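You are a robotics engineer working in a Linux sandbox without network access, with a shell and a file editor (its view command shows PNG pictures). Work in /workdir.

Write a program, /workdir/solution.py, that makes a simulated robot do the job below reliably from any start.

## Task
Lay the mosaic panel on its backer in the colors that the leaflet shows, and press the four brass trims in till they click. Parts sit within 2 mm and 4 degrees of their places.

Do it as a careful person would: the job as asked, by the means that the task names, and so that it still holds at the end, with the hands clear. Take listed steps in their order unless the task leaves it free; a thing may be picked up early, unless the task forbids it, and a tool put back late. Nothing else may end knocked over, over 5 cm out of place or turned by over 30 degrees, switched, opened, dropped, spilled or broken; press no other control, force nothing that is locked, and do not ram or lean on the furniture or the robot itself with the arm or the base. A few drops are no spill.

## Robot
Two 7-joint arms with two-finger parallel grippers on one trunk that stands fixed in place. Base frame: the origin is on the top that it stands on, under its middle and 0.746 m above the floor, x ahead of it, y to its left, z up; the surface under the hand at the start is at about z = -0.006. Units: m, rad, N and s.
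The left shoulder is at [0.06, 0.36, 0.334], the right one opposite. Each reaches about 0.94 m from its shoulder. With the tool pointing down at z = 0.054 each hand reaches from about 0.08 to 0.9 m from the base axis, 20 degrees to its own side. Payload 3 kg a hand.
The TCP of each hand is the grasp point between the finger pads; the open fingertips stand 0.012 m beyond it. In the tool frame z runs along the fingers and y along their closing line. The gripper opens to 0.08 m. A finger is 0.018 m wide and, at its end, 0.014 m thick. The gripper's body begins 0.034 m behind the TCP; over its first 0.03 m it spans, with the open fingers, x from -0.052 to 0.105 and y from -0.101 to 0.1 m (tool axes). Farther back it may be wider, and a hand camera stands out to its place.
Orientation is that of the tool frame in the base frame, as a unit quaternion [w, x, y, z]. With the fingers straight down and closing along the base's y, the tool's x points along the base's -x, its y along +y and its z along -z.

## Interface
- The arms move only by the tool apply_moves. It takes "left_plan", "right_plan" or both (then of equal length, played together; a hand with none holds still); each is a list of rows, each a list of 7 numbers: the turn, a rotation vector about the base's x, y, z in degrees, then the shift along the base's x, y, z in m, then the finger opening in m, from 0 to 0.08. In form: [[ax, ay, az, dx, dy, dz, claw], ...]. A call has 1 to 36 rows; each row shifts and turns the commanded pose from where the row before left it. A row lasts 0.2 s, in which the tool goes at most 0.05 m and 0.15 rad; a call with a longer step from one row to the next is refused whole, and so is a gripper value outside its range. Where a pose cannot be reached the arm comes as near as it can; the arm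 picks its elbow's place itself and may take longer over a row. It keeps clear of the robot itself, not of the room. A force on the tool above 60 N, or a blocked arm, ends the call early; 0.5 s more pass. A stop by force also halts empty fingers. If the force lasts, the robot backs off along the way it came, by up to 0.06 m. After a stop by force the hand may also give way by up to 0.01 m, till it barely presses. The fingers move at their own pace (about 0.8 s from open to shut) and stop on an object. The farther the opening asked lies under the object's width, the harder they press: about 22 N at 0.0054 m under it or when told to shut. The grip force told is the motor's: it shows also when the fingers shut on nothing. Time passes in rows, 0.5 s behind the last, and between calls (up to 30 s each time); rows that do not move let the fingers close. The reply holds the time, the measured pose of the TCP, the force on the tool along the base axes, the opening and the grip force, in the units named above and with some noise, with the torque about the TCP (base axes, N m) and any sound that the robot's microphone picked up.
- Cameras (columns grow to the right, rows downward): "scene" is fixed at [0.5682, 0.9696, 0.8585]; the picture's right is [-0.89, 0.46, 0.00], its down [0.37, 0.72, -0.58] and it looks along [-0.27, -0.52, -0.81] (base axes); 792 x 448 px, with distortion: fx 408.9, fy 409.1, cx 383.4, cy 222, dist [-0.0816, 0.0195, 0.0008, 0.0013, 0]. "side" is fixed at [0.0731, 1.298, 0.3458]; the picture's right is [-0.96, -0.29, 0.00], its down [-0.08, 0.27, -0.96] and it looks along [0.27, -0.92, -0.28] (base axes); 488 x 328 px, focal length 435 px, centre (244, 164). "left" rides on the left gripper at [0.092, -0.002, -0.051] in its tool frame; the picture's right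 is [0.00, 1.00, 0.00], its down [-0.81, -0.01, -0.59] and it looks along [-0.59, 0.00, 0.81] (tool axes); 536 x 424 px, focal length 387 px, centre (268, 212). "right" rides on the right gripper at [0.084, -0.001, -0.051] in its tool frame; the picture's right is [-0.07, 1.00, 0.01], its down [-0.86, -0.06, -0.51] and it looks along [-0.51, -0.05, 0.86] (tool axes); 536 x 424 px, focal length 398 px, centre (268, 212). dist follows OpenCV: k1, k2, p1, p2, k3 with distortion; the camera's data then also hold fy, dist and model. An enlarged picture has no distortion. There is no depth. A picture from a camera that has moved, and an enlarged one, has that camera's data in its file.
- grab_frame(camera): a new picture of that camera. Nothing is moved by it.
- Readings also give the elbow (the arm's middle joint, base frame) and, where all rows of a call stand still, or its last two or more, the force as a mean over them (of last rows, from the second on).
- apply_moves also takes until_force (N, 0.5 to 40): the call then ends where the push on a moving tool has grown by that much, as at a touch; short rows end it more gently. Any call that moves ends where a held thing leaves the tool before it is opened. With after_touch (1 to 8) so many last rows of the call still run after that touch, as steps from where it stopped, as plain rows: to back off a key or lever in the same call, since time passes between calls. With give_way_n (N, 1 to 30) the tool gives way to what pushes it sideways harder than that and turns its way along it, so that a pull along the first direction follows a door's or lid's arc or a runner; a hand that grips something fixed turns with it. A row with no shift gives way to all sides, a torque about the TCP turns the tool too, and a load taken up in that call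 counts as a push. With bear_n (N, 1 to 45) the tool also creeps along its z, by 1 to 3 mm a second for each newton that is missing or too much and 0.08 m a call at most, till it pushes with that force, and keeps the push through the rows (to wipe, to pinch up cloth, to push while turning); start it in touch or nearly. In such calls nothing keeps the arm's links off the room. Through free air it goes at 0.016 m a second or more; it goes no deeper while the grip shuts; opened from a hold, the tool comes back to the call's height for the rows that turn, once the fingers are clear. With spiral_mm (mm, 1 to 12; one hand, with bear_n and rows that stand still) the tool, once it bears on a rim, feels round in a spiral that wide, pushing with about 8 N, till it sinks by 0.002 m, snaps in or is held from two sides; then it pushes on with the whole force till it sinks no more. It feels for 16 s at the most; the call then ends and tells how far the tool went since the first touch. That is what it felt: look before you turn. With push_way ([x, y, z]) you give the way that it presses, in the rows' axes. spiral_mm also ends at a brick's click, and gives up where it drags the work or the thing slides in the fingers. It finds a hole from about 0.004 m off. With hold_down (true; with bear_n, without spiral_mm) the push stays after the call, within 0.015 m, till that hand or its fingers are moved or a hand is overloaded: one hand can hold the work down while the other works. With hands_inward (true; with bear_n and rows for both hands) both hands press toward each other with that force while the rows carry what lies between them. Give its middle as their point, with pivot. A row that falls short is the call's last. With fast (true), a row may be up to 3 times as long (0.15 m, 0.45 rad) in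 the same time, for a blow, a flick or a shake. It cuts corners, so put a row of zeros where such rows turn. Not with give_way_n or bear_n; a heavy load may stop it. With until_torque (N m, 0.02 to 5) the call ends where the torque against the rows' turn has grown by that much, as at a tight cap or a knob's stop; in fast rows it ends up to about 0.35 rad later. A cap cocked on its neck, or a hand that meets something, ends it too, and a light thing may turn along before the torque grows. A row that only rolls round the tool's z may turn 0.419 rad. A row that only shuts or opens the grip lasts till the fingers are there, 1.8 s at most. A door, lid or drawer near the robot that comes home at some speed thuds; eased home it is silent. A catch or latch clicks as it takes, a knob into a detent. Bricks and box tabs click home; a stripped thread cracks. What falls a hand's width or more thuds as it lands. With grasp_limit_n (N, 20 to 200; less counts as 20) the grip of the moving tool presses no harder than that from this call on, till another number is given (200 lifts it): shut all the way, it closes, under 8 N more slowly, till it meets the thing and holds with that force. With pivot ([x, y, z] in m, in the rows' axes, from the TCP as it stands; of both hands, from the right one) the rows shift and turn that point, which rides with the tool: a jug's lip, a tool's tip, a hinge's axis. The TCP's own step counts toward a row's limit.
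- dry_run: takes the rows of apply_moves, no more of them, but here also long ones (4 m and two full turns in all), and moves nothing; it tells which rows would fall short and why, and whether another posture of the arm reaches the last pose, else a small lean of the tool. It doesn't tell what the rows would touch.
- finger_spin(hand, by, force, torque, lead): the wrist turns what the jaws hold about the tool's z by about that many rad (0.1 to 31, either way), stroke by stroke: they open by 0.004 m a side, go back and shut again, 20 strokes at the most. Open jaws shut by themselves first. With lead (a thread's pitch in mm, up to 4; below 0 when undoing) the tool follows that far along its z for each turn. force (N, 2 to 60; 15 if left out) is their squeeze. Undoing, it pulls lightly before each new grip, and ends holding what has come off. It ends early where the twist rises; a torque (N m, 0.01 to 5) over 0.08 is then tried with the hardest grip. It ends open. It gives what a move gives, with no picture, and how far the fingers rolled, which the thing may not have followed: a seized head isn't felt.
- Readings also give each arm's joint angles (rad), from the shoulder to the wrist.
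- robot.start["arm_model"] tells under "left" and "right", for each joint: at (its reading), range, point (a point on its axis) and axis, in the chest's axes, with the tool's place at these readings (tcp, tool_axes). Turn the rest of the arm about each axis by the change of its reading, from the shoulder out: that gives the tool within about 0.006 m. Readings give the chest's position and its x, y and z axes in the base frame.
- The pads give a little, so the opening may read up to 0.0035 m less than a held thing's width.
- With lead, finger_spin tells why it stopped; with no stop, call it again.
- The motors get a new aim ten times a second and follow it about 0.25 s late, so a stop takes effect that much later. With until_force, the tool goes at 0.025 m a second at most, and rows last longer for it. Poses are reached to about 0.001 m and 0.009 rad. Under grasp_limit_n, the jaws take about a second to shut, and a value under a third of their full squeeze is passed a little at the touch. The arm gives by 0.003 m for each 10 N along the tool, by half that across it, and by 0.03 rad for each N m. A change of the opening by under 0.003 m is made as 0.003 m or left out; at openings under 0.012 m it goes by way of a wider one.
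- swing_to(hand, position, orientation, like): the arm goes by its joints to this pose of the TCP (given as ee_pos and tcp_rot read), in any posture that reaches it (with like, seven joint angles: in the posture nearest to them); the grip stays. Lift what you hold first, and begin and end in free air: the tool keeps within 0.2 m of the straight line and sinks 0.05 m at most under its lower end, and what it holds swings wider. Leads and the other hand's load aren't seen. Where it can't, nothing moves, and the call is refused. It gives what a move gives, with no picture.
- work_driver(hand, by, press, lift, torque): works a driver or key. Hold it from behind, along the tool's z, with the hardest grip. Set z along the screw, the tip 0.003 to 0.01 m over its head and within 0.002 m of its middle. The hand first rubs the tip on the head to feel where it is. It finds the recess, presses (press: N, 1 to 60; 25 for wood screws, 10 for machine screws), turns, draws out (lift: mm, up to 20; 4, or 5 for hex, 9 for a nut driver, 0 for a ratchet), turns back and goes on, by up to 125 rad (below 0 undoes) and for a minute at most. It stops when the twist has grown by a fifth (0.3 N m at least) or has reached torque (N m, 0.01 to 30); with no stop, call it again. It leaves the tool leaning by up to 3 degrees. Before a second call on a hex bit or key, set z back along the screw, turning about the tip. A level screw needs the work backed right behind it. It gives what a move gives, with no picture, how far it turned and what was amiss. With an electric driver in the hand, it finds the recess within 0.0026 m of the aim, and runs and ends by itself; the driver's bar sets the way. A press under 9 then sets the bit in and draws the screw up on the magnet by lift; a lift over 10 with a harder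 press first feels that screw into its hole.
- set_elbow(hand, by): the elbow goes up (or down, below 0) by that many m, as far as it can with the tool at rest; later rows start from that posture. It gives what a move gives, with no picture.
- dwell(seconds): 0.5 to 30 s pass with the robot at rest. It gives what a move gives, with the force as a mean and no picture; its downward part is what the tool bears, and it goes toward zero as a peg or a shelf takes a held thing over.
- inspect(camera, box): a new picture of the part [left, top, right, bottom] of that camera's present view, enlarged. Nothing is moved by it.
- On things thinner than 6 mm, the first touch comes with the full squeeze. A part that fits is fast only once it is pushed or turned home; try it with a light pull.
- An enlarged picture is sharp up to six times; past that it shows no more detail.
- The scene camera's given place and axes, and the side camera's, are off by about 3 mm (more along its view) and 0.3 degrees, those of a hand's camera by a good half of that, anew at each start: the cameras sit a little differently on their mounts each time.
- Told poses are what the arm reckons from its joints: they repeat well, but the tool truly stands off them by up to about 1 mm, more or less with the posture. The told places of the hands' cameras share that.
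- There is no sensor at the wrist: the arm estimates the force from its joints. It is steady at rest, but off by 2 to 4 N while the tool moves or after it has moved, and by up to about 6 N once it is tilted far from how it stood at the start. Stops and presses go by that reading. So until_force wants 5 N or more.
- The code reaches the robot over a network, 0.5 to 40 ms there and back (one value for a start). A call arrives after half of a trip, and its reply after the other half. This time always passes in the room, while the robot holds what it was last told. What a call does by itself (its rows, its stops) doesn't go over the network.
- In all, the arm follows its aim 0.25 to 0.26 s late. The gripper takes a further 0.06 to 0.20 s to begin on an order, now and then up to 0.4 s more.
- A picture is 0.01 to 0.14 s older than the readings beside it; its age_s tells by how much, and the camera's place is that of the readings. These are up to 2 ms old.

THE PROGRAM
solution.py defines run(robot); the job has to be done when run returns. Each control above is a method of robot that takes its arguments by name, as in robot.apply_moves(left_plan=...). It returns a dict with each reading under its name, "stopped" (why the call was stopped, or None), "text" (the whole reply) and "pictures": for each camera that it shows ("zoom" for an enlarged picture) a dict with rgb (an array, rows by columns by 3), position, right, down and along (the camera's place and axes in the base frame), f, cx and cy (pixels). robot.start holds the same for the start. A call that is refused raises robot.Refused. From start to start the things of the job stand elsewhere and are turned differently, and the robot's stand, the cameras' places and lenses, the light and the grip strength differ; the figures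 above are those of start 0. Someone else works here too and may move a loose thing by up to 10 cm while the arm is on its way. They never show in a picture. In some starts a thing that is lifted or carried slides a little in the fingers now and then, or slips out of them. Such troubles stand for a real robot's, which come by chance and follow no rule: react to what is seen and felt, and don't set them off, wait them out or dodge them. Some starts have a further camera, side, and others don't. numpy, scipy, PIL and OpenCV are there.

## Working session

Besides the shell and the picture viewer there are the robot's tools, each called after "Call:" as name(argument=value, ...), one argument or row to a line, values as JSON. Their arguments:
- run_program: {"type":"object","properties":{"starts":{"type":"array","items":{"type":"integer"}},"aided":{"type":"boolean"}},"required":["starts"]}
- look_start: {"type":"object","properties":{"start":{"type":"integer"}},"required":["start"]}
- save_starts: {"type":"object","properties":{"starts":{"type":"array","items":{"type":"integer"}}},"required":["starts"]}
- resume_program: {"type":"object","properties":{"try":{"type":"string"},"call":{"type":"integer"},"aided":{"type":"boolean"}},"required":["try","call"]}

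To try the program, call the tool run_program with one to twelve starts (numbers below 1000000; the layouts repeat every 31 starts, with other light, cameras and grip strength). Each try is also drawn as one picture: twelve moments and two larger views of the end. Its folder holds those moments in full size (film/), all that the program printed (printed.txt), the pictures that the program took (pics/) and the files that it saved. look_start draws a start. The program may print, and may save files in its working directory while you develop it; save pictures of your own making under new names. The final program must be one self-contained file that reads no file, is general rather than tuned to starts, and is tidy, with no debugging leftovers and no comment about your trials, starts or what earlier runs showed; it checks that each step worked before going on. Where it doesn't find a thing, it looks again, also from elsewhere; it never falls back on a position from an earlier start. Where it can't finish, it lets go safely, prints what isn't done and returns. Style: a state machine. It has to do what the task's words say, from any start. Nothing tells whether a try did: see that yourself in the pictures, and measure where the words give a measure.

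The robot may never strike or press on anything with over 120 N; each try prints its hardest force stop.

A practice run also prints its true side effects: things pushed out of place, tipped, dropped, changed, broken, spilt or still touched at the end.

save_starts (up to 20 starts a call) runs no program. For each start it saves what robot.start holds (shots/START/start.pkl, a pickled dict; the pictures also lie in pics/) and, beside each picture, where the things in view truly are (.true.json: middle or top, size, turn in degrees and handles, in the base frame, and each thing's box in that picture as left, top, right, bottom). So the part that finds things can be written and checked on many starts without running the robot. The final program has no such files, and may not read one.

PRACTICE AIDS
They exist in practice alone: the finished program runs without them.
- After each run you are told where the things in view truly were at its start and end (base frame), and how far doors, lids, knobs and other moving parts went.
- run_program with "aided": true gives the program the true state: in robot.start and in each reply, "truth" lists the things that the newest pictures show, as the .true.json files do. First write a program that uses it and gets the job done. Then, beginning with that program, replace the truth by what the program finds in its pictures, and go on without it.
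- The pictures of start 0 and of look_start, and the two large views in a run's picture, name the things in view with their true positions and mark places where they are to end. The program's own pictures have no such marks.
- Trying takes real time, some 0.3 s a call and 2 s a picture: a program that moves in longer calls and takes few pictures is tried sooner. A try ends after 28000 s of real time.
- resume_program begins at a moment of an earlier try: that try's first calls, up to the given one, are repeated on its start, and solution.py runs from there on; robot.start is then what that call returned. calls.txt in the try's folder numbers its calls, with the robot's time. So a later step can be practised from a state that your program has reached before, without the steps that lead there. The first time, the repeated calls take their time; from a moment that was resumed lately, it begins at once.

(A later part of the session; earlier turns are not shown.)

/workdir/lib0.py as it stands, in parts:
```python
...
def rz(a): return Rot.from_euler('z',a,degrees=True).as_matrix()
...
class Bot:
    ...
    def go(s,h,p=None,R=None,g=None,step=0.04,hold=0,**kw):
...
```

```bash
mkdir -p /workdir/src; cd /workdir; cat > src/a_base.py <<'E'
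"""Lays the mosaic panel as its leaflet shows it and presses the four brass trims home.

The file has five parts: geometry, arm kinematics, vision, planning, and the
state machine (class Job) that does the work. Units are m, rad, N and s.
"""
import itertools
from dataclasses import dataclass, replace

import cv2
import numpy as np
from scipy import ndimage
from scipy.optimize import linear_sum_assignment
from scipy.spatial.transform import Rotation

MM = 1e-3
UP = np.array([0.0, 0.0, 1.0])
HANDS = ("left", "right")


# --------------------------------------------------------------------------
# Geometry
# --------------------------------------------------------------------------

def turn(vector):
    """Rotation matrix of a rotation vector."""
    return cv2.Rodrigues(np.asarray(vector, float))[0]


def turn_z(angle):
    c, s = np.cos(angle), np.sin(angle)
    return np.array([[c, -s, 0.0], [s, c, 0.0], [0.0, 0.0, 1.0]])


def turn_vector(rot):
    return Rotation.from_matrix(rot).as_rotvec()


def wrap(angle, period=2 * np.pi):
    return (angle + period / 2) % period - period / 2


@dataclass(frozen=True, eq=False)
class Pose:
    pos: np.ndarray
    rot: np.ndarray

    def __mul__(self, other):
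        return Pose(self.pos + self.rot @ other.pos, self.rot @ other.rot)

    def inverse(self):
        return Pose(-self.rot.T @ self.pos, self.rot.T)

    def to_world(self, points):
        return np.asarray(points) @ self.rot.T + self.pos

    def to_local(self, points):
        return (np.asarray(points) - self.pos) @ self.rot

    def shifted(self, by):
        return Pose(self.pos + by, self.rot)

    def raised(self, by):
        return self.shifted(by * UP)

    def nudged(self, step):
        """Shifted by step[:3] and turned by step[3:6], both in its own axes."""
        return self * Pose(np.asarray(step[:3], float), turn(step[3:6]))

    @property
    def yaw(self):
        return float(np.arctan2(self.rot[1, 0], self.rot[0, 0]))

    @property
    def tilt(self):
        return float(np.arccos(min(1.0, abs(self.rot[2, 2]))))


def flat_pose(x, y, z, yaw):
    return Pose(np.array([x, y, z], float), turn_z(yaw))


def tool_pose(pos, yaw, lean=0.0):
    """Fingers down, the camera's side facing yaw; lean tips the wrist toward that side."""
    return Pose(np.asarray(pos, float), turn_z(yaw) @ turn([0, lean, 0]) @ np.diag([1.0, -1.0, -1.0]))


def between(a, b, share):
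    return Pose(a.pos + share * (b.pos - a.pos), turn(share * turn_vector(b.rot @ a.rot.T)) @ a.rot)


CORNERS = np.array(list(itertools.product((-0.5, 0.5), repeat=3)))


@dataclass(frozen=True, eq=False)
class Box:
    """A cuboid about its middle: x is its length, y its width, z its height."""
    pose: Pose
    size: np.ndarray

    def corners(self):
        return self.pose.to_world(CORNERS * self.size)

    def grown(self, margin):
        return Box(self.pose, self.size + 2 * np.asarray(margin))

    @property
    def top(self):
        return float(self.corners()[:, 2].max())

    def gap(self, other):
        """Clearance between the two boxes seen from above (below 0: they overlap)."""
        yaws = np.array([self.pose.yaw, other.pose.yaw])
        axes = np.stack([np.r_[np.cos(yaws), -np.sin(yaws)], np.r_[np.sin(yaws), np.cos(yaws)]])
        a, b = self.corners()[:, :2] @ axes, other.corners()[:, :2] @ axes
        return float(np.maximum(a.min(0) - b.max(0), b.min(0) - a.max(0)).max())

    def hides(self, eye, points):
        """Which of the points lie in or behind the box as seen from the eye."""
        start = self.pose.to_local(eye)
        way = self.pose.to_local(points) - start + 1e-12
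        t1, t2 = (-self.size / 2 - start) / way, (self.size / 2 - start) / way
        enter, leave = np.minimum(t1, t2).max(-1), np.maximum(t1, t2).min(-1)
        return (enter < leave) & (enter < 1) & (leave > 0)


E
cat > src/b_kin.py <<'E'
# --------------------------------------------------------------------------
# The arms
# --------------------------------------------------------------------------

TIP = 0.012                       # the fingertips stand this far beyond the TCP
FINGER_WIDE, FINGER_THICK = 0.018, 0.014
FULL_OPEN = 0.08

# The hand as balls (x, y, z, radius) in the tool frame: body, camera, side box, wrist.
HAND_BALLS = np.array(
    [[x, y, z, 0.006] for x in (-0.024, 0.024) for y in np.linspace(-0.097, 0.097, 7) for z in (-0.04, -0.1, -0.15)]
    + [[0.098, 0, -0.063, 0.024], [0.06, 0, -0.08, 0.015], [-0.038, 0, -0.06, 0.024]]
    + [[0, 0, z, 0.052] for z in (-0.15, -0.2, -0.245)])


def finger_boxes(tool, opening):
    """The pads and the shanks of both fingers."""
    parts = (((FINGER_THICK / 2, 0.003), (FINGER_WIDE, FINGER_THICK, 0.018)),
             ((0.017, -0.02), (0.022, 0.022, 0.03)))
    return [Box(tool * Pose(np.array([0, side * (opening / 2 + y), z]), np.eye(3)), np.array(size))
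            for (y, z), size in parts for side in (-1, 1)]


class ArmModel:
    """Kinematics and bulk of one arm; all methods work on batches of joint angles."""

    def __init__(self, model, chest):
        self.reference = np.array(model["at"])
        self.low, self.high = np.array(model["range"]).T
        self.points = chest.to_world(model["point"])
        axes = np.array(model["axis"]) @ chest.rot.T
        self.axes = axes / np.linalg.norm(axes, axis=1, keepdims=True)
        tool_rot = Rotation.from_matrix(np.array(model["tool_axes"]).T).as_matrix()
        self.tool = chest * Pose(np.array(model["tcp"]), tool_rot)
        self.shoulder = self.points[0]
        self.sense = np.sign(self.axes[0, 2])
        self.cross = np.cross(np.eye(3), self.axes[:, None, :])

    def forward(self, q):
        """Joint points, joint axes, tool position and tool rotation."""
        q = np.atleast_2d(q) - self.reference
        rot, shift = np.tile(np.eye(3), (len(q), 1, 1)), np.zeros((len(q), 3))
        points, axes = [], []
        for j, k in enumerate(self.cross):
            points.append(rot @ self.points[j] + shift)
            axes.append(rot @ self.axes[j])
            angle = q[:, j, None, None]
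            rot = rot @ (np.eye(3) + np.sin(angle) * k + (1 - np.cos(angle)) * (k @ k))
            shift = points[-1] - rot @ self.points[j]
        return np.stack(points, 1), np.stack(axes, 1), rot @ self.tool.pos + shift, rot @ self.tool.rot

    def pose_at(self, q):
        _, _, pos, rot = self.forward(q)
        return Pose(pos[0], rot[0])

    def solve(self, pos, rot, q, rounds=25, margin=0.04):
        """Joint angles near q that put the tool at pos and rot, and whether they do."""
        q = np.array(np.atleast_2d(q), float)
        for _ in range(rounds):
            points, axes, at, facing = self.forward(q)
            error = np.c_[pos - at, 0.3 * turn_vector(rot @ facing.transpose(0, 2, 1))]
            reached = np.abs(error).max(1) < 2e-4
            if reached.all():
                break
            jac = np.concatenate([np.cross(axes, at[:, None] - points), 0.3 * axes], 2)
            for _ in range(2):
                gram = jac.transpose(0, 2, 1) @ jac + 1e-4 * np.eye(6)
                step = (jac @ np.linalg.solve(gram, error[..., None]))[..., 0]
                stuck = ((q <= self.low + margin) & (step < 0)) | ((q >= self.high - margin) & (step > 0))
                jac[stuck] = 0
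            step *= 0.4 / np.maximum(0.4, np.abs(step).max(1, keepdims=True))
            q = np.clip(q + step, self.low + margin, self.high - margin)
        return q, reached

    def postures(self, pose):
        """The postures that reach a pose, from elbow up to elbow swung out."""
        bearing = self.sense * np.arctan2(*(pose.pos - self.shoulder)[1::-1])
        roll = bearing - self.sense * (pose.yaw - np.pi)
        middle = (self.low[6] + self.high[6]) / 2
        seeds = [[bearing - 0.8 * s, 0.3 - 0.7 * abs(s), s, 2.2 + 0.4 * abs(s), 0.8 * s, 0.6,
                  middle + wrap(roll - 0.6 * s - middle)] for s in (0, -0.6, 0.6, -1.3, 1.3)]
        q, reached = self.solve(pose.pos, pose.rot, seeds)
        return q[reached]

    def strain(self, q):
        """How awkward postures are: twisted, stretched out or near the ends of the joints."""
        q = np.atleast_2d(q)
        slack = np.minimum(q - self.low, self.high - q)
        return (0.4 * (q[:, 2] ** 2 + q[:, 4] ** 2) + (np.clip(1 - slack / 0.25, 0, 1) ** 2).sum(1)
                + 2 * np.clip(1.2 - q[:, 3], 0, None))

    def balls(self, q):
        """Centres and radii of balls that cover the arm; those of the hand come last."""
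        p, a, pos, rot = self.forward(q)
        forearm = p[:, 4] + a[:, 4] * np.sum((p[:, 3] - p[:, 4]) * a[:, 4], 1, keepdims=True) * 0.8
        links = ((p[:, 0] - 0.072 * a[:, 1], p[:, 0] + 0.072 * a[:, 1], 3, 0.064),
                 (p[:, 0], p[:, 2], 5, 0.064),
                 (p[:, 3] - 0.058 * a[:, 3], p[:, 3] + 0.058 * a[:, 3], 3, 0.06),
                 (forearm, p[:, 4], 6, 0.06),
                 (p[:, 4] - 0.075 * a[:, 5], p[:, 4] + 0.075 * a[:, 5], 2, 0.055))
        centres = [np.linspace(start, end, n, axis=1) for start, end, n, _ in links]
        hand = pos[:, None] + HAND_BALLS[:, :3] @ rot.transpose(0, 2, 1)
        radii = np.concatenate([[r] * n for _, _, n, r in links] + [HAND_BALLS[:, 3]])
        return np.concatenate(centres + [hand], 1), radii

    def foot_balls(self):
        """Balls (x, y, z, radius) that cover the arm's fixed foot and column."""
        foot = np.array([[0, 0, 0.02, 0.08], [-0.06, 0, 0.02, 0.098], [0, 0, 0.07, 0.072], [0, 0, 0.12, 0.064],
                         [0, 0, 0.17, 0.062], [0, 0, 0.22, 0.07], [0, 0, 0.28, 0.085]])
        return foot + [*self.shoulder[:2], 0, 0]


E
cat > ex3.py <<'E'
def toq(R):
    x,y,z,w=Rot.from_matrix(R).as_quat(); return [float(w),float(x),float(y),float(z)]
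def brief(r,h):
    return ' | '.join(x for x in r['text'].split('\n') if not x.startswith(({'left':'right','right':'left'}[h],'chest')) and 'elbow' not in x and 'allow' not in x and 'joint' not in x)[:400]
def run(robot):
    b=Bot(robot); s=robot.start
    chest=Pose(np.array(s['chest position']),np.array(s['chest axes']).T)
    M={h:ArmModel(s['arm_model'][h],chest) for h in HANDS}
    def swing(h,pose,q=None):
        if q is None:
            Q=M[h].postures(pose); q=Q[np.argmin(M[h].strain(Q))]
        t=b.last['time_s']
        b.last=robot.swing_to(hand=h,position=pose.pos.tolist(),orientation=toq(pose.rot),like=q.tolist())
        b.p[h]=pose.pos; b.R[h]=pose.rot
        print('swing dt %.1f'%(b.last['time_s']-t),np.round(np.array(b.last[h+'_joint angles'])-q,3),np.round(b.last[h+'_ee_pos']-pose.pos,4))
    def truth(): return robot.grab_frame(camera='scene')['truth']
    for h in HANDS:
        b.go(h,[*b.p[h][:2],0.38])
    for h in HANDS:
        q=np.array([-1.3,-0.2,0,2.1,0,np.pi-2.1+0.2,-1.3]); swing(h,M[h].pose_at(q),q)
    T=truth(); print([ (t['name'],t['size']) for t in T if 'tile' not in t['name']])
    B=T[0]; h='left'; z0=B['foot_top_z'][0]
    tiles=[t for t in T if 'tile' in t['name'] and 0.3<np.hypot(t['centre'][0]-.06,t['centre'][1]-.36)<0.7 and t['centre'][0]<B['centre'][0]+0.02]
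    t=max(tiles,key=lambda t:min(np.linalg.norm(np.array(t['centre'])-o['centre']) for o in T if o is not t))
    def drag(t,c,top,g,force):
        yaw=np.radians(t['yaw']); ty=np.pi+wrap(yaw+np.pi/2,np.pi)
        swing(h,tool_pose([c[0],c[1],0.3],ty)); b.go(h,[c[0],c[1],top+TIP+0.008],g=g,hold=3)
        r=b.go(h,[c[0],c[1],top+TIP-0.008],step=0.002,until_force=6); print(brief(r,h))
        b.go(h,b.p[h]-[0,0,force*0.0003],hold=3); print(brief(b.last,h))
        d=np.array([0,0.02*(1 if c[1]>B['centre'][1] else -1),0])
        b.go(h,b.p[h]+d,rz(6)@b.R[h],step=0.003,hold=2); print(brief(b.last,h))
        b.go(h,b.p[h]+[0,0,0.1])
        t2=min((o for o in robot.grab_frame(camera=h)['truth']+truth() if o['name']==t['name']),key=lambda o:np.linalg.norm(np.array(o['centre'])-t['centre']))
        print('DRAG',t['name'],force,np.round(np.array(t2['centre'])-t['centre'],4),t2['yaw']-t['yaw'])
        b.go(h,b.p[h]+[0,0,0.2])
    drag(t,t['centre'],t['foot_top_z'][1],t['size'][0]-0.034,8)
    u=B['size'][0]/11; yaw=np.radians(B['yaw'])
    c=np.array(B['centre'])+2.5*u*np.array([np.cos(yaw),np.sin(yaw),0])
    drag(B,c,z0+0.012*u/0.025,0.06,20)
E
cat src/a_base.py src/b_kin.py lib0.py ex3.py > solution.py
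```

```text
(no output)
```

Call:
run_program(
  starts=[7,0,4],
  aided=true,
)

```text
start 7: the program crashed; ended at 9 s after 6 calls; force stops 0; side effects: none; picture: runs/006_start7/film.png
truly, at the start (base frame, m): ribbed backer middle [0.37, -0.079, 0.006], turned -89.0 degrees; long white tile middle [0.381, 0.155, 0.002], turned -81.0 degrees; short black tile middle [0.319, -0.271, 0.002], turned -83.0 degrees; medium brown tile middle [0.441, -0.3, 0.002], turned -92.0 degrees; medium green tile middle [0.387, 0.279, 0.002], turned 80.0 degrees; long brown tile middle [0.189, 0.102, 0.002], turned -89.0 degrees; short white tile middle [0.385, -0.306, 0.002], turned -51.0 degrees; short brown tile middle [0.266, -0.3, 0.002], turned -73.0 degrees; medium white tile middle [0.229, 0.275, 0.002], turned -71.0 degrees; long black tile middle [0.453, 0.137, 0.002], turned -85.0 degrees; long green tile middle [0.235, 0.155, 0.002], turned -83.0 degrees; medium black tile middle [0.307, 0.128, 0.002], turned 78.0 degrees; short brown tile middle [0.135, -0.244, 0.002], turned -82.0 degrees; medium brown tile middle [0.309, 0.286, 0.002], turned -92.0 degrees; short green tile middle [0.081, 0.177, 0.002], turned -88.0 degrees; long white tile middle [0.436, 0.279, 0.002], turned -94.0 degrees
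truly, at the end (base frame, m): ribbed backer middle [0.37, -0.079, 0.006], turned -89.0 degrees; long white tile middle [0.381, 0.155, 0.002], turned -81.0 degrees; short black tile middle [0.319, -0.271, 0.002], turned -83.0 degrees; medium brown tile middle [0.441, -0.3, 0.002], turned -92.0 degrees; medium green tile middle [0.387, 0.279, 0.002], turned 80.0 degrees; long brown tile middle [0.189, 0.102, 0.002], turned -89.0 degrees; short white tile middle [0.385, -0.306, 0.002], turned -51.0 degrees; short brown tile middle [0.266, -0.3, 0.002], turned -73.0 degrees; medium white tile middle [0.229, 0.275, 0.002], turned -71.0 degrees; long black tile middle [0.453, 0.137, 0.002], turned -85.0 degrees; long green tile middle [0.235, 0.155, 0.002], turned -83.0 degrees; medium black tile middle [0.307, 0.128, 0.002], turned 78.0 degrees; short brown tile middle [0.135, -0.244, 0.002], turned -82.0 degrees; medium brown tile middle [0.309, 0.286, 0.002], turned -92.0 degrees; short green tile middle [0.081, 0.177, 0.002], turned -88.0 degrees; long white tile middle [0.436, 0.279, 0.002], turned -94.0 degrees
swing dt 3.8 [ 0.052  0.001 -0.045 -0.002 -0.014  0.002  0.008] [0.001  0.0003 0.0003]
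swing dt 3.0 [ 0.049  0.001 -0.045  0.    -0.009 -0.001  0.007] [-0.0006 -0.0003 -0.0005]
[('ribbed backer', [0.292, 0.19, 0.017])]
Traceback (most recent call last):
  File "solution.py", line 312, in run
    drag(t,t['centre'],t['foot_top_z'][1],t['size'][0]-0.034,8)
    ~~~~^^^^^^^^^^^^^^^^^^^^^^^^^^^^^^^^^^^^^^^^^^^^^^^^^^^^^^^
  File "solution.py", line 303, in drag
    swing(h,tool_pose([c[0],c[1],0.3],ty)); b.go(h,[c[0],c[1],top+TIP+0.008],g=g,hold=3)
    ~~~~~^^^^^^^^^^^^^^^^^^^^^^^^^^^^^^^^^
  File "solution.py", line 289, in swing
    b.last=robot.swing_to(hand=h,position=pose.pos.tolist(),orientation=toq(pose.rot),like=q.tolist())
           ~~~~~~~~~~~~~~^^^^^^^^^^^^^^^^^^^^^^^^^^^^^^^^^^^^^^^^^^^^^^^^^^^^^^^^^^^^^^^^^^^^^^^^^^^^^
Refused: it found no way there; nothing moved

start 0: the program ran to its end; ended at 33 s after 23 calls; force stops 0; side effects: none; picture: runs/006_start0/film.png
truly, at the start (base frame, m): ribbed backer middle [0.407, 0.365, 0.002], turned -104.0 degrees; long white tile middle [0.406, 0.744, -0.001], turned -88.0 degrees; short black tile middle [0.393, 0.149, -0.001], turned -87.0 degrees; medium brown tile middle [0.355, 0.728, -0.001], turned -113.0 degrees; medium green tile middle [0.308, 0.113, -0.001], turned -167.0 degrees; long brown tile middle [0.521, 0.712, -0.001], turned -98.0 degrees; short white tile middle [0.329, 0.187, -0.001], turned -112.0 degrees; short brown tile middle [0.293, 0.2, -0.001], turned -107.0 degrees; medium white tile middle [0.284, 0.774, -0.001], turned -117.0 degrees; long black tile middle [0.339, 0.613, -0.001], turned 76.0 degrees; long green tile middle [0.434, 0.134, -0.001], turned 85.0 degrees; medium black tile middle [0.386, 0.561, -0.001], turned -123.0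 degrees; short brown tile middle [0.195, 0.235, -0.001], turned -92.0 degrees; medium brown tile middle [0.219, 0.587, -0.001], turned -118.0 degrees; short green tile middle [0.459, 0.668, -0.001], turned 121.0 degrees; long white tile middle [0.5, 0.593, -0.001], turned 94.0 degrees
truly, at the end (base frame, m): ribbed backer middle [0.404, 0.349, 0.002], turned -101.0 degrees; long white tile middle [0.406, 0.744, -0.001], turned -88.0 degrees; short black tile middle [0.393, 0.149, -0.001], turned -87.0 degrees; medium brown tile middle [0.355, 0.728, -0.001], turned -113.0 degrees; medium green tile middle [0.308, 0.113, -0.001], turned -167.0 degrees; long brown tile middle [0.521, 0.712, -0.001], turned -98.0 degrees; short white tile middle [0.329, 0.187, -0.001], turned -112.0 degrees; short brown tile middle [0.293, 0.2, -0.001], turned -107.0 degrees; medium white tile middle [0.285, 0.794, -0.001], turned -111.0 degrees; long black tile middle [0.339, 0.613, -0.001], turned 76.0 degrees; long green tile middle [0.434, 0.134, -0.001], turned 85.0 degrees; medium black tile middle [0.386, 0.561, -0.001], turned -123.0 degrees; short brown tile middle [0.195, 0.235, -0.001], turned -92.0 degrees; medium brown tile middle [0.219, 0.587, -0.001], turned -118.0 degrees; short green tile middle [0.459, 0.668, -0.001], turned 121.0 degrees; long white tile middle [0.5, 0.593, -0.001], turned 94.0 degrees
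72  0.    -0.016  0.001  0.014] [ 0.0005  0.0004 -0.0001]
[('ribbed backer', [0.254, 0.165, 0.015])]
swing dt 1.2 [-0.009 -0.003  0.01   0.003  0.    -0.003 -0.002] [-0.0001 -0.0004  0.0003]
STOP stopped in row 7 (left hand): the force on the tool changed by as much as was asked; the commanded pose now lies on the row's line, as far along as the tool got
time_s: 13.4 | left_ee_pos: [0.2834, 0.7739, 0.0156] | left_tcp_rot: [0.0, 0.234, 0.972, 0.0] | left_ft_force: [-1.1, 0.5, 3.2] | left_torque: [-0.04, -0.09, 0.2] | left_gripper_width: 0.033 | left_grasp_force: 0.1 | stopped in row 7 (left hand): the force on the tool changed by as much as was asked; the commanded pose now lies on the row's line, as far along as the tool got
time_s: 14.7 | left_ee_pos: [0.2834, 0.7739, 0.0156] | left_tcp_rot: [0.0, 0.234, 0.972, 0.0] | left_ft_force: [-1.9, -1.2, 7.8] | left_mean force: [-1.94, -1.21, 7.83] | left_torque: [-0.08, -0.06, 0.2] | left_gripper_width: 0.033 | left_grasp_force: 0.1
time_s: 17.1 | left_ee_pos: [0.2844, 0.7947, 0.0155] | left_tcp_rot: [0.001, 0.183, 0.983, 0.0] | left_ft_force: [-0.4, -1.8, 7.3] | left_mean force: [-0.62, -1.69, 7.2] | left_torque: [0.04, -0.2, -0.05] | left_gripper_width: 0.033 | left_grasp_force: 0.0
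DRAG medium white tile 8 [0.001 0.02  0.   ] 6.0
swing dt 2.7 [-0.005 -0.     0.009  0.001  0.002  0.    -0.001] [-0.0001 -0.0004 -0.0001]
STOP stopped in row 6 (left hand): the force on the tool changed by as much as was asked; the commanded pose now lies on the row's line, as far along as the tool got
time_s: 26.8 | left_ee_pos: [0.393, 0.3086, 0.0178] | left_tcp_rot: [-0.001, 0.122, 0.993, 0.001] | left_ft_force: [-0.6, -1.6, 1.8] | left_torque: [0.09, -0.09, 0.1] | left_gripper_width: 0.0598 | left_grasp_force: 0.2 | stopped in row 6 (left hand): the force on the tool changed by as much as was asked; the commanded pose now lies on the row's line, as far along as the tool got
time_s: 28.1 | left_ee_pos: [0.3931, 0.3086, 0.0177] | left_tcp_rot: [0.0, 0.123, 0.992, 0.0] | left_ft_force: [-5.3, 0.6, 19.8] | left_mean force: [-5.32, 0.47, 19.8] | left_torque: [-0.05, -0.01, 0.08] | left_gripper_width: 0.0597 | left_grasp_force: 0.1
time_s: 30.4 | left_ee_pos: [0.3948, 0.2898, 0.0175] | left_tcp_rot: [0.002, 0.076, 0.997, 0.0] | left_ft_force: [-0.7, 4.2, 19.9] | left_mean force: [-0.68, 4.13, 19.7] | left_torque: [0.18, 0.33, -0.29] | left_gripper_width: 0.0589 | left_grasp_force: 0.1
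DRAG ribbed backer 20 [-0.003 -0.016  0.   ] 3.0

start 4: the program crashed; ended at 0 s after 1 calls; force stops 0; side effects: none; picture: runs/006_start4/film.png
truly, at the start (base frame, m): ribbed backer middle [0.372, -0.099, 0.0], turned -92.0 degrees; long white tile middle [0.383, 0.114, -0.003], turned -81.0 degrees; short black tile middle [0.452, 0.117, -0.003], turned -95.0 degrees; medium brown tile middle [0.275, 0.265, -0.003], turned -95.0 degrees; medium green tile middle [0.46, 0.316, -0.003], turned -98.0 degrees; long brown tile middle [0.168, 0.176, -0.003], turned -90.0 degrees; short white tile middle [0.283, -0.303, -0.003], turned -95.0 degrees; short brown tile middle [0.416, -0.289, -0.003], turned -95.0 degrees; medium white tile middle [0.384, 0.299, -0.003], turned -71.0 degrees; long black tile middle [0.228, 0.257, -0.003], turned 74.0 degrees; long green tile middle [0.286, 0.14, -0.003], turned -86.0 degrees; medium black tile middle [0.468, -0.306, -0.003], turned -77.0 degrees; short brown tile middle [0.234, -0.33, -0.003], turned -100.0 degrees; medium brown tile middle [0.232, 0.148, -0.003], turned -86.0 degrees; short green tile middle [0.35, -0.287, -0.003], turned 89.0 degrees; long white tile middle [0.34, 0.136, -0.003], turned -80.0 degrees
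truly, at the end (base frame, m): ribbed backer middle [0.372, -0.099, 0.0], turned -92.0 degrees; long white tile middle [0.383, 0.114, -0.003], turned -81.0 degrees; short black tile middle [0.452, 0.117, -0.003], turned -95.0 degrees; medium brown tile middle [0.275, 0.265, -0.003], turned -95.0 degrees; medium green tile middle [0.46, 0.316, -0.003], turned -98.0 degrees; long brown tile middle [0.168, 0.176, -0.003], turned -90.0 degrees; short white tile middle [0.283, -0.303, -0.003], turned -95.0 degrees; short brown tile middle [0.416, -0.289, -0.003], turned -95.0 degrees; medium white tile middle [0.384, 0.299, -0.003], turned -71.0 degrees; long black tile middle [0.228, 0.257, -0.003], turned 74.0 degrees; long green tile middle [0.286, 0.14, -0.003], turned -86.0 degrees; medium black tile middle [0.468, -0.306, -0.003], turned -77.0 degrees; short brown tile middle [0.234, -0.33, -0.003], turned -100.0 degrees; medium brown tile middle [0.232, 0.148, -0.003], turned -86.0 degrees; short green tile middle [0.35, -0.287, -0.003], turned 89.0 degrees; long white tile middle [0.34, 0.136, -0.003], turned -80.0 degrees
Traceback (most recent call last):
  File "solution.py", line 294, in run
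    b.go(h,[*b.p[h][:2],0.38])
    ~~~~^^^^^^^^^^^^^^^^^^^^^^
  File "solution.py", line 260, in go
    s.last=s.r.apply_moves(**{h+'_plan':rows[i:i+36]},**kw)
           ~~~~~~~~~~~~~~~^^^^^^^^^^^^^^^^^^^^^^^^^^^^^^^^^
Refused: 0.0801 is not a number from 0 to 0.08
```

```bash
cd /workdir; cat > src/c_motion.py <<'E'
# The camera mast between the arms, as balls (x, y, z, radius).
MAST_BALLS = np.array([[0, 0, 0.03, 0.056], [0.042, 0, 0.095, 0.04], [-0.07, 0, 0.1, 0.05]]
                      + [[-0.1 * z, 0, z, 0.022] for z in np.arange(0.13, 0.9, 0.05)])
STAND_TOP, STAND_SLOPE, STAND_RECESS = 0.28, 0.45, 0.032    # outline that covers a leaflet stand, front or back
PARKED = np.array([-1.3, -0.2, 0.0, 2.0, 0.0, 1.34, -1.3])


class Setback(Exception):
    """A step did not work out; the state machine looks again and tries anew."""


class Room:
    """What the arms must keep clear of: the table, the stands behind the work, the robot."""

    def __init__(self):
        self.table = 0.0
        self.foot_y, self.foot_x = np.array([0.0]), np.array([0.40])

    def foot(self, y):
        """How far ahead the stands begin."""
        return np.interp(y, self.foot_y, self.foot_x)

    def clearance(self, model, q, other, other_q):
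        """Room to spare for each posture in q, with the other arm in posture other_q."""
        centres, radii = model.balls(q)
        x, y, z = centres[..., 0], centres[..., 1], centres[..., 2] - self.table
        ahead = self.foot(y) + np.minimum(STAND_SLOPE * z, STAND_RECESS) - x
        spare = (np.minimum(np.maximum(ahead, z - STAND_TOP), z - 0.022) - radii).min(1)
        other_centres, other_radii = other.balls(other_q)
        fixed = np.vstack([np.c_[other_centres[0], other_radii], other.foot_balls(), MAST_BALLS])
        for balls, first in ((fixed, 0), (model.foot_balls(), 11)):
            mine = centres[:, first:]
            squared = (mine ** 2).sum(2)[..., None] - 2 * mine @ balls[:, :3].T + (balls[:, :3] ** 2).sum(1)
            gaps = np.sqrt(np.abs(squared)) - radii[first:, None] - balls[:, 3]
            spare = np.minimum(spare, gaps.min((1, 2)) - 0.012)
        gaps = np.linalg.norm(centres[:, 17:, None] - centres[:, None, :6], axis=3) - radii[17:, None] - radii[:6]
        return np.minimum(spare, gaps.min((1, 2)) - 0.012)


class Arm:
    """Moves one arm and keeps its newest readings."""

    def __init__(self, robot, name, room):
        start = robot.start
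        chest = Pose(np.array(start["chest position"]), np.array(start["chest axes"]).T)
        self.robot, self.name, self.room = robot, name, room
        self.model = ArmModel(start["arm_model"][name], chest)
        self.other = None
        self.reply = start
        self.opening = FULL_OPEN
        self.mount = Pose(np.zeros(3), np.eye(3))     # the camera's true pose in its told one

    @property
    def pose(self):
        w, x, y, z = self.reply[self.name + "_tcp_rot"]
        return Pose(np.array(self.reply[self.name + "_ee_pos"]), Rotation.from_quat([x, y, z, w]).as_matrix())

    @property
    def joints(self):
        return np.array(self.reply[self.name + "_joint angles"])

    @property
    def width(self):
        return self.reply[self.name + "_gripper_width"]

    @property
    def force(self):
        return np.array(self.reply.get(self.name + "_mean force", self.reply[self.name + "_ft_force"]))

    def clearance(self, q, other_q=PARKED):
        return self.room.clearance(self.model, q, self.other.model, other_q)

    def route(self, poses):
        """The best postures for a run of nearby poses and their strain, or None."""
        q = self.model.postures(poses[0])
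        if not len(q):
            return None
        run, strain = [], np.zeros(len(q))
        for pose in poses:
            q, reached = self.model.solve(pose.pos, pose.rot, q)
            strain = np.where(reached & (self.clearance(q) > 0), np.maximum(strain, self.model.strain(q)), np.inf)
            if np.isinf(strain).all():
                return None
            run.append(q)
        best = int(np.argmin(strain))
        return [q[best] for q in run], float(strain[best])

    # Straight moves

    def play(self, rows, **options):
        rows = [[float(v) for v in row] for row in rows]
        for first in range(0, len(rows), 36):
            self.reply = self.robot.apply_moves(**{self.name + "_plan": rows[first:first + 36]}, **options)
            if self.reply["stopped"]:
                break
        return self.reply["stopped"]

    def rows(self, shift=(0, 0, 0), turning=(0, 0, 0), speed=0.15, rest=0):
        count = max(1, int(np.ceil(max(np.linalg.norm(shift) / (0.2 * speed), np.linalg.norm(turning) / 0.1))))
        step = [*np.degrees(turning) / count, *np.divide(shift, count), self.opening]
        return [step] * count + [[0, 0, 0, 0, 0, 0, self.opening]] * rest

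    def glide(self, goal, speed=0.15, rest=0):
        """Go straight to a pose through free air."""
        now = self.pose
        stopped = self.play(self.rows(goal.pos - now.pos, turn_vector(goal.rot @ now.rot.T), speed, rest))
        if stopped:
            raise Setback(stopped)
        if np.linalg.norm(self.pose.pos - goal.pos) > 8 * MM:
            raise Setback("the arm fell short")

    def rise(self, by, speed=0.15):
        return self.play(self.rows(by * UP, speed=speed))

    def set_fingers(self, opening):
        self.opening = float(np.clip(opening, 0, FULL_OPEN))
        self.play(self.rows())

    # Moves by the joints

    def passable(self, start, goal, other_q, floor):
        """Whether the direct swing between two postures is free and keeps the tool over floor, fingers down."""
        q = np.linspace(start, goal, 3 + int(np.abs(goal - start).max() / 0.04))
        _, _, pos, rot = self.model.forward(q)
        if pos[:, 2].min() < min(floor, pos[0, 2], pos[-1, 2]) - 4 * MM or rot[:, 2, 2].max() > -0.6:
            return False
        spare = self.clearance(q, other_q)
        wanted = np.minimum(np.linspace(0, 1, len(q)) * np.linspace(1, 0, len(q)) * 0.03, 0.004)
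        return bool(np.all(spare > min(0, spare[0] - MM) + wanted) and spare[-1] > 0)

    def way_to(self, goal, other_q, floor):
        """Postures that lead to goal by free swings, or None."""
        start = self.joints
        if self.passable(start, goal, other_q, floor):
            return [goal]

        def detour(q, height, back):
            at = self.model.pose_at(q)
            x, y, z = at.pos
            via = tool_pose([x + back * (0.34 - x), y, max(z, floor + height)], at.yaw)
            return self.model.solve(via.pos, via.rot, q)[0][0]

        for height, back in itertools.product((0.01, 0.06, 0.15, 0.3), (0.0, 0.5, 1.0)):
            for shares in ((0.5,), (0.25, 0.5, 0.75), (0.0, 1.0), (0.0, 0.25, 0.5, 0.75, 1.0)):
                way = [start] + [detour(start + s * (goal - start), height, back) for s in shares] + [goal]
                if all(self.passable(a, b, other_q, floor) for a, b in itertools.pairwise(way)):
                    return way[1:]
        return None

    def swing(self, goal):
        """Swing straight in the joints, in legs short enough for swing_to."""
        start = self.joints
        pos = self.model.forward(np.linspace(start, goal, 9))[2]
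        if np.linalg.norm(pos - np.linspace(pos[0], pos[-1], 9), axis=1).max() > 0.12:
            self.swing((start + goal) / 2)
            self.swing(goal)
            return
        pose = self.model.pose_at(goal)
        x, y, z, w = Rotation.from_matrix(pose.rot).as_quat().tolist()
        try:
            self.reply = self.robot.swing_to(hand=self.name, position=pose.pos.tolist(),
                                             orientation=[w, x, y, z], like=goal.tolist())
        except self.robot.Refused as why:
            raise Setback(f"swing refused: {why}") from None
        if self.reply["stopped"]:
            raise Setback(self.reply["stopped"])

    def travel(self, goal):
        """Go to a posture over everything on the table; the other arm makes way if it has to."""
        floor = self.room.table + 0.062
        way = self.way_to(goal, self.other.joints, floor)
        if way is None and not self.other.parked:
            self.other.park()
            way = self.way_to(goal, self.other.joints, floor)
        if way is None:
            raise Setback("no free way for the arm")
        for q in way:
            self.swing(q)

    @property
    def parked(self):
        return np.abs(self.joints - PARKED).max() < 0.2

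    def park(self):
        way = [] if self.parked else self.way_to(PARKED, self.other.joints, self.room.table + 0.062)
        if way is None:
            raise Setback("no free way to the parking place")
        for q in way:
            self.swing(q)


E
python3 - <<'E'
import re
s=open('/workdir/src/c_motion.py').read()
a=s.index('    def travel(self, goal):'); b=s.index('    @property\n    def parked')
s=s[:a]+'''    def travel(self, goal):
        """Go to a posture, passing over everything on the table."""
        way = self.way_to(goal, self.other.joints, self.room.table + 0.062)
        if way is None:
            raise Setback("no free way for the arm")
        for q in way:
            self.swing(q)

    def park(self):
        if np.abs(self.joints - PARKED).max() > 0.2:
            self.travel(PARKED)

    def go(self, goal):
        """Travel with the other arm out of the way."""
        self.other.park()
        self.travel(goal)


'''
open('/workdir/src/c_motion.py','w').write(s)
E
cat > ex4.py <<'E'
import pickle
def run(robot):
    room=Room(); A=[Arm(robot,h,room) for h in HANDS]; A[0].other,A[1].other=A[1],A[0]
    s=robot.start
    cam={}
    for a in A:
        p=s['pictures'][a.name]
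        cam[a.name]=a.pose.inverse()*Pose(p['position'],np.stack([p['right'],p['down'],p['along']],1))
    data=[]
    def snap(a,tag):
        a.play(a.rows(rest=1))
        r=robot.grab_frame(camera=a.name)
        data.append(dict(tag=tag,hand=a.name,pic=r['pictures'][a.name],reply={k:v for k,v in a.reply.items() if k!='pictures'},truth=r.get('truth'),keys=list(r)))
    def look(point,dist,yaws,leans,tag,arms=A):
        best=None
        for a in arms:
            for yaw in yaws:
                for lean in leans:
                    t=tool_pose([0,0,0],np.radians(yaw),np.radians(lean)); c=t*cam[a.name]
                    t=t.shifted(np.array(point)-c.to_world([0,-0.12*dist,dist]))
                    r=a.route([t])
                    if r:
                        cost=r[1]+0.3*np.abs(r[0][0]-a.joints).max()
                        if best is None or cost<best[0]: best=(cost,a,r[0][0])
        if best is None: print('no view',tag); return
        best[1].go(best[2]); snap(best[1],tag); return best[1]
    for a in A: a.rise(0.36-a.pose.pos[2])
    for a in A: a.park()
    B=s['truth'][0]; c=np.array(B['centre'])
    for y in np.arange(0.86,-0.5,-0.19):
        if abs(y-c[1])<0.55: look([0.3,y,0],0.46,(90,-90),(-25,),'survey')
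    room.foot_x[:]=c[0]+0.095
    for a in A:
        for yaw,lean,d in((90,0,0.24),(90,-25,0.15),(180,0,0.26),(-90,0,0.15),(-90,-25,0.27)):
            look(c,d,(yaw,),(lean,),'calib',[a])
    look(c+[0.14,-0.2,0.05],0.38,(180,150,210),(0,),'leaf')
    look(c+[0.14,-0.27,0.05],0.25,(180,150,210),(0,),'leaf2')
    pickle.dump(dict(data=data,truth=s['truth']),open('data.pkl','wb'))
    if abs(c[1]+0.079)<1e-4:
        a=look(c,0.15,(90,),(0,),'x',A[:1]); p0=a.pose.pos; out=[]
        def log(): out.append(np.round(np.r_[(a.pose.pos-p0)*1000,np.degrees(a.pose.yaw)-90],1).tolist())
        for i in range(3): a.play(a.rows()); log()
        for d in ([.0004,0,0],[0,.0004,0],[-.001,0,0],[0,-.001,0],[0,0,-.008],[0,0,-.004]):
            a.play(a.rows(d,speed=0.02)); out.append(d); log(); a.play(a.rows()); log(); a.play(a.rows()); log()
        print(out)
E
cat src/a_base.py src/b_kin.py src/c_motion.py ex4.py > solution.py
```

```text
(no output)
```

Call:
run_program(
  starts=[7],
  aided=true,
)

```text
start 7: the program ran to its end; ended at 155 s after 105 calls; force stops 0; side effects: none; picture: runs/007_start7/film.png
truly, at the start (base frame, m): ribbed backer middle [0.37, -0.079, 0.006], turned -89.0 degrees; long white tile middle [0.381, 0.155, 0.002], turned -81.0 degrees; short black tile middle [0.319, -0.271, 0.002], turned -83.0 degrees; medium brown tile middle [0.441, -0.3, 0.002], turned -92.0 degrees; medium green tile middle [0.387, 0.279, 0.002], turned 80.0 degrees; long brown tile middle [0.189, 0.102, 0.002], turned -89.0 degrees; short white tile middle [0.385, -0.306, 0.002], turned -51.0 degrees; short brown tile middle [0.266, -0.3, 0.002], turned -73.0 degrees; medium white tile middle [0.229, 0.275, 0.002], turned -71.0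 degrees; long black tile middle [0.453, 0.137, 0.002], turned -85.0 degrees; long green tile middle [0.235, 0.155, 0.002], turned -83.0 degrees; medium black tile middle [0.307, 0.128, 0.002], turned 78.0 degrees; short brown tile middle [0.135, -0.244, 0.002], turned -82.0 degrees; medium brown tile middle [0.309, 0.286, 0.002], turned -92.0 degrees; short green tile middle [0.081, 0.177, 0.002], turned -88.0 degrees; long white tile middle [0.436, 0.279, 0.002], turned -94.0 degrees
truly, at the end (base frame, m): ribbed backer middle [0.37, -0.079, 0.006], turned -89.0 degrees; long white tile middle [0.381, 0.155, 0.002], turned -81.0 degrees; short black tile middle [0.319, -0.271, 0.002], turned -83.0 degrees; medium brown tile middle [0.441, -0.3, 0.002], turned -92.0 degrees; medium green tile middle [0.387, 0.279, 0.002], turned 80.0 degrees; long brown tile middle [0.189, 0.102, 0.002], turned -89.0 degrees; short white tile middle [0.385, -0.306, 0.002], turned -51.0 degrees; short brown tile middle [0.266, -0.3, 0.002], turned -73.0 degrees; medium white tile middle [0.229, 0.275, 0.002], turned -71.0 degrees; long black tile middle [0.453, 0.137, 0.002], turned -85.0 degrees; long green tile middle [0.235, 0.155, 0.002], turned -83.0 degrees; medium black tile middle [0.307, 0.128, 0.002], turned 78.0 degrees; short brown tile middle [0.135, -0.244, 0.002], turned -82.0 degrees; medium brown tile middle [0.309, 0.286, 0.002], turned -92.0 degrees; short green tile middle [0.081, 0.177, 0.002], turned -88.0 degrees; long white tile middle [0.436, 0.279, 0.002], turned -94.0 degrees
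no view leaf2
[[0.2, 0.0, 0.2, 0.0], [0.2, 0.0, 0.2, 0.0], [0.2, 0.0, 0.2, 0.0], [0.0004, 0, 0], [0.2, 0.0, 0.2, 0.0], [0.2, 0.0, 0.2, 0.0], [0.2, 0.0, 0.2, 0.0], [0, 0.0004, 0], [0.2, 0.0, 0.2, 0.0], [0.2, 0.1, 0.2, 0.0], [0.2, 0.0, 0.2, 0.0], [-0.001, 0, 0], [0.2, 0.1, 0.2, 0.0], [0.2, 0.0, 0.2, 0.0], [0.2, 0.1, 0.2, 0.0], [0, -0.001, 0], [-0.9, -1.0, 0.2, 0.0], [-0.9, -1.0, 0.1, 0.0], [-0.9, -1.0, 0.1, 0.0], [0, 0, -0.008], [0.3, -0.8, -7.6, 0.0], [0.2, -0.8, -7.4, 0.0], [0.2, -0.8, -7.4, 0.0], [0, 0, -0.004], [-0.3, -1.0, -11.6, 0.0], [-0.4, -1.0, -11.5, 0.0], [-0.3, -1.0, -11.5, 0.0]]
```

```bash
cd /workdir; python3 - <<'E'
s=open('ex4.py').read()
a=s.index("    if abs(c[1]+0.079)")
s=s[:a]+'''    rng=np.random.default_rng(0)
    if abs(c[0]-0.407)<1e-4 or abs(c[0]-0.372)<1e-4:
      f=open('servo.txt','w')
      a=look(c,0.15,(90,),(0,),'x',A[:1])
      for k in range(6):
        g=tool_pose(c+[rng.uniform(-.06,0),rng.uniform(-.08,.08),0.05],np.pi/2+rng.uniform(-.1,.1))
        a.glide(g.raised(0.04)); a.glide(g); out=[]
        def err(): return g.pos-a.pose.pos, turn_vector(g.rot@a.pose.rot.T)
        def log(): e,r=err(); out.append('(%.1f %.1f %.1f|%.0f %.0f %.0f)'%(*(e*1000),*(r*1000)))
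        log()
        for i in range(4):
            e,r=err()
            if k%3==0: a.play(a.rows(e,r))
            elif k%3==1: a.play(a.rows(e+0.004*UP,r)+a.rows(-0.004*UP,speed=0.01))
            else: a.play(a.rows(e+0.002*UP,r)+a.rows(-0.0035*UP)+a.rows(0.0025*UP)+a.rows(-0.001*UP))
            log()
        print('ABC'[k%3],*out,file=f)
      f.close()
'''
open('ex4.py','w').write(s)
E
cat src/a_base.py src/b_kin.py src/c_motion.py ex4.py > solution.py
```

```text
(no output)
```

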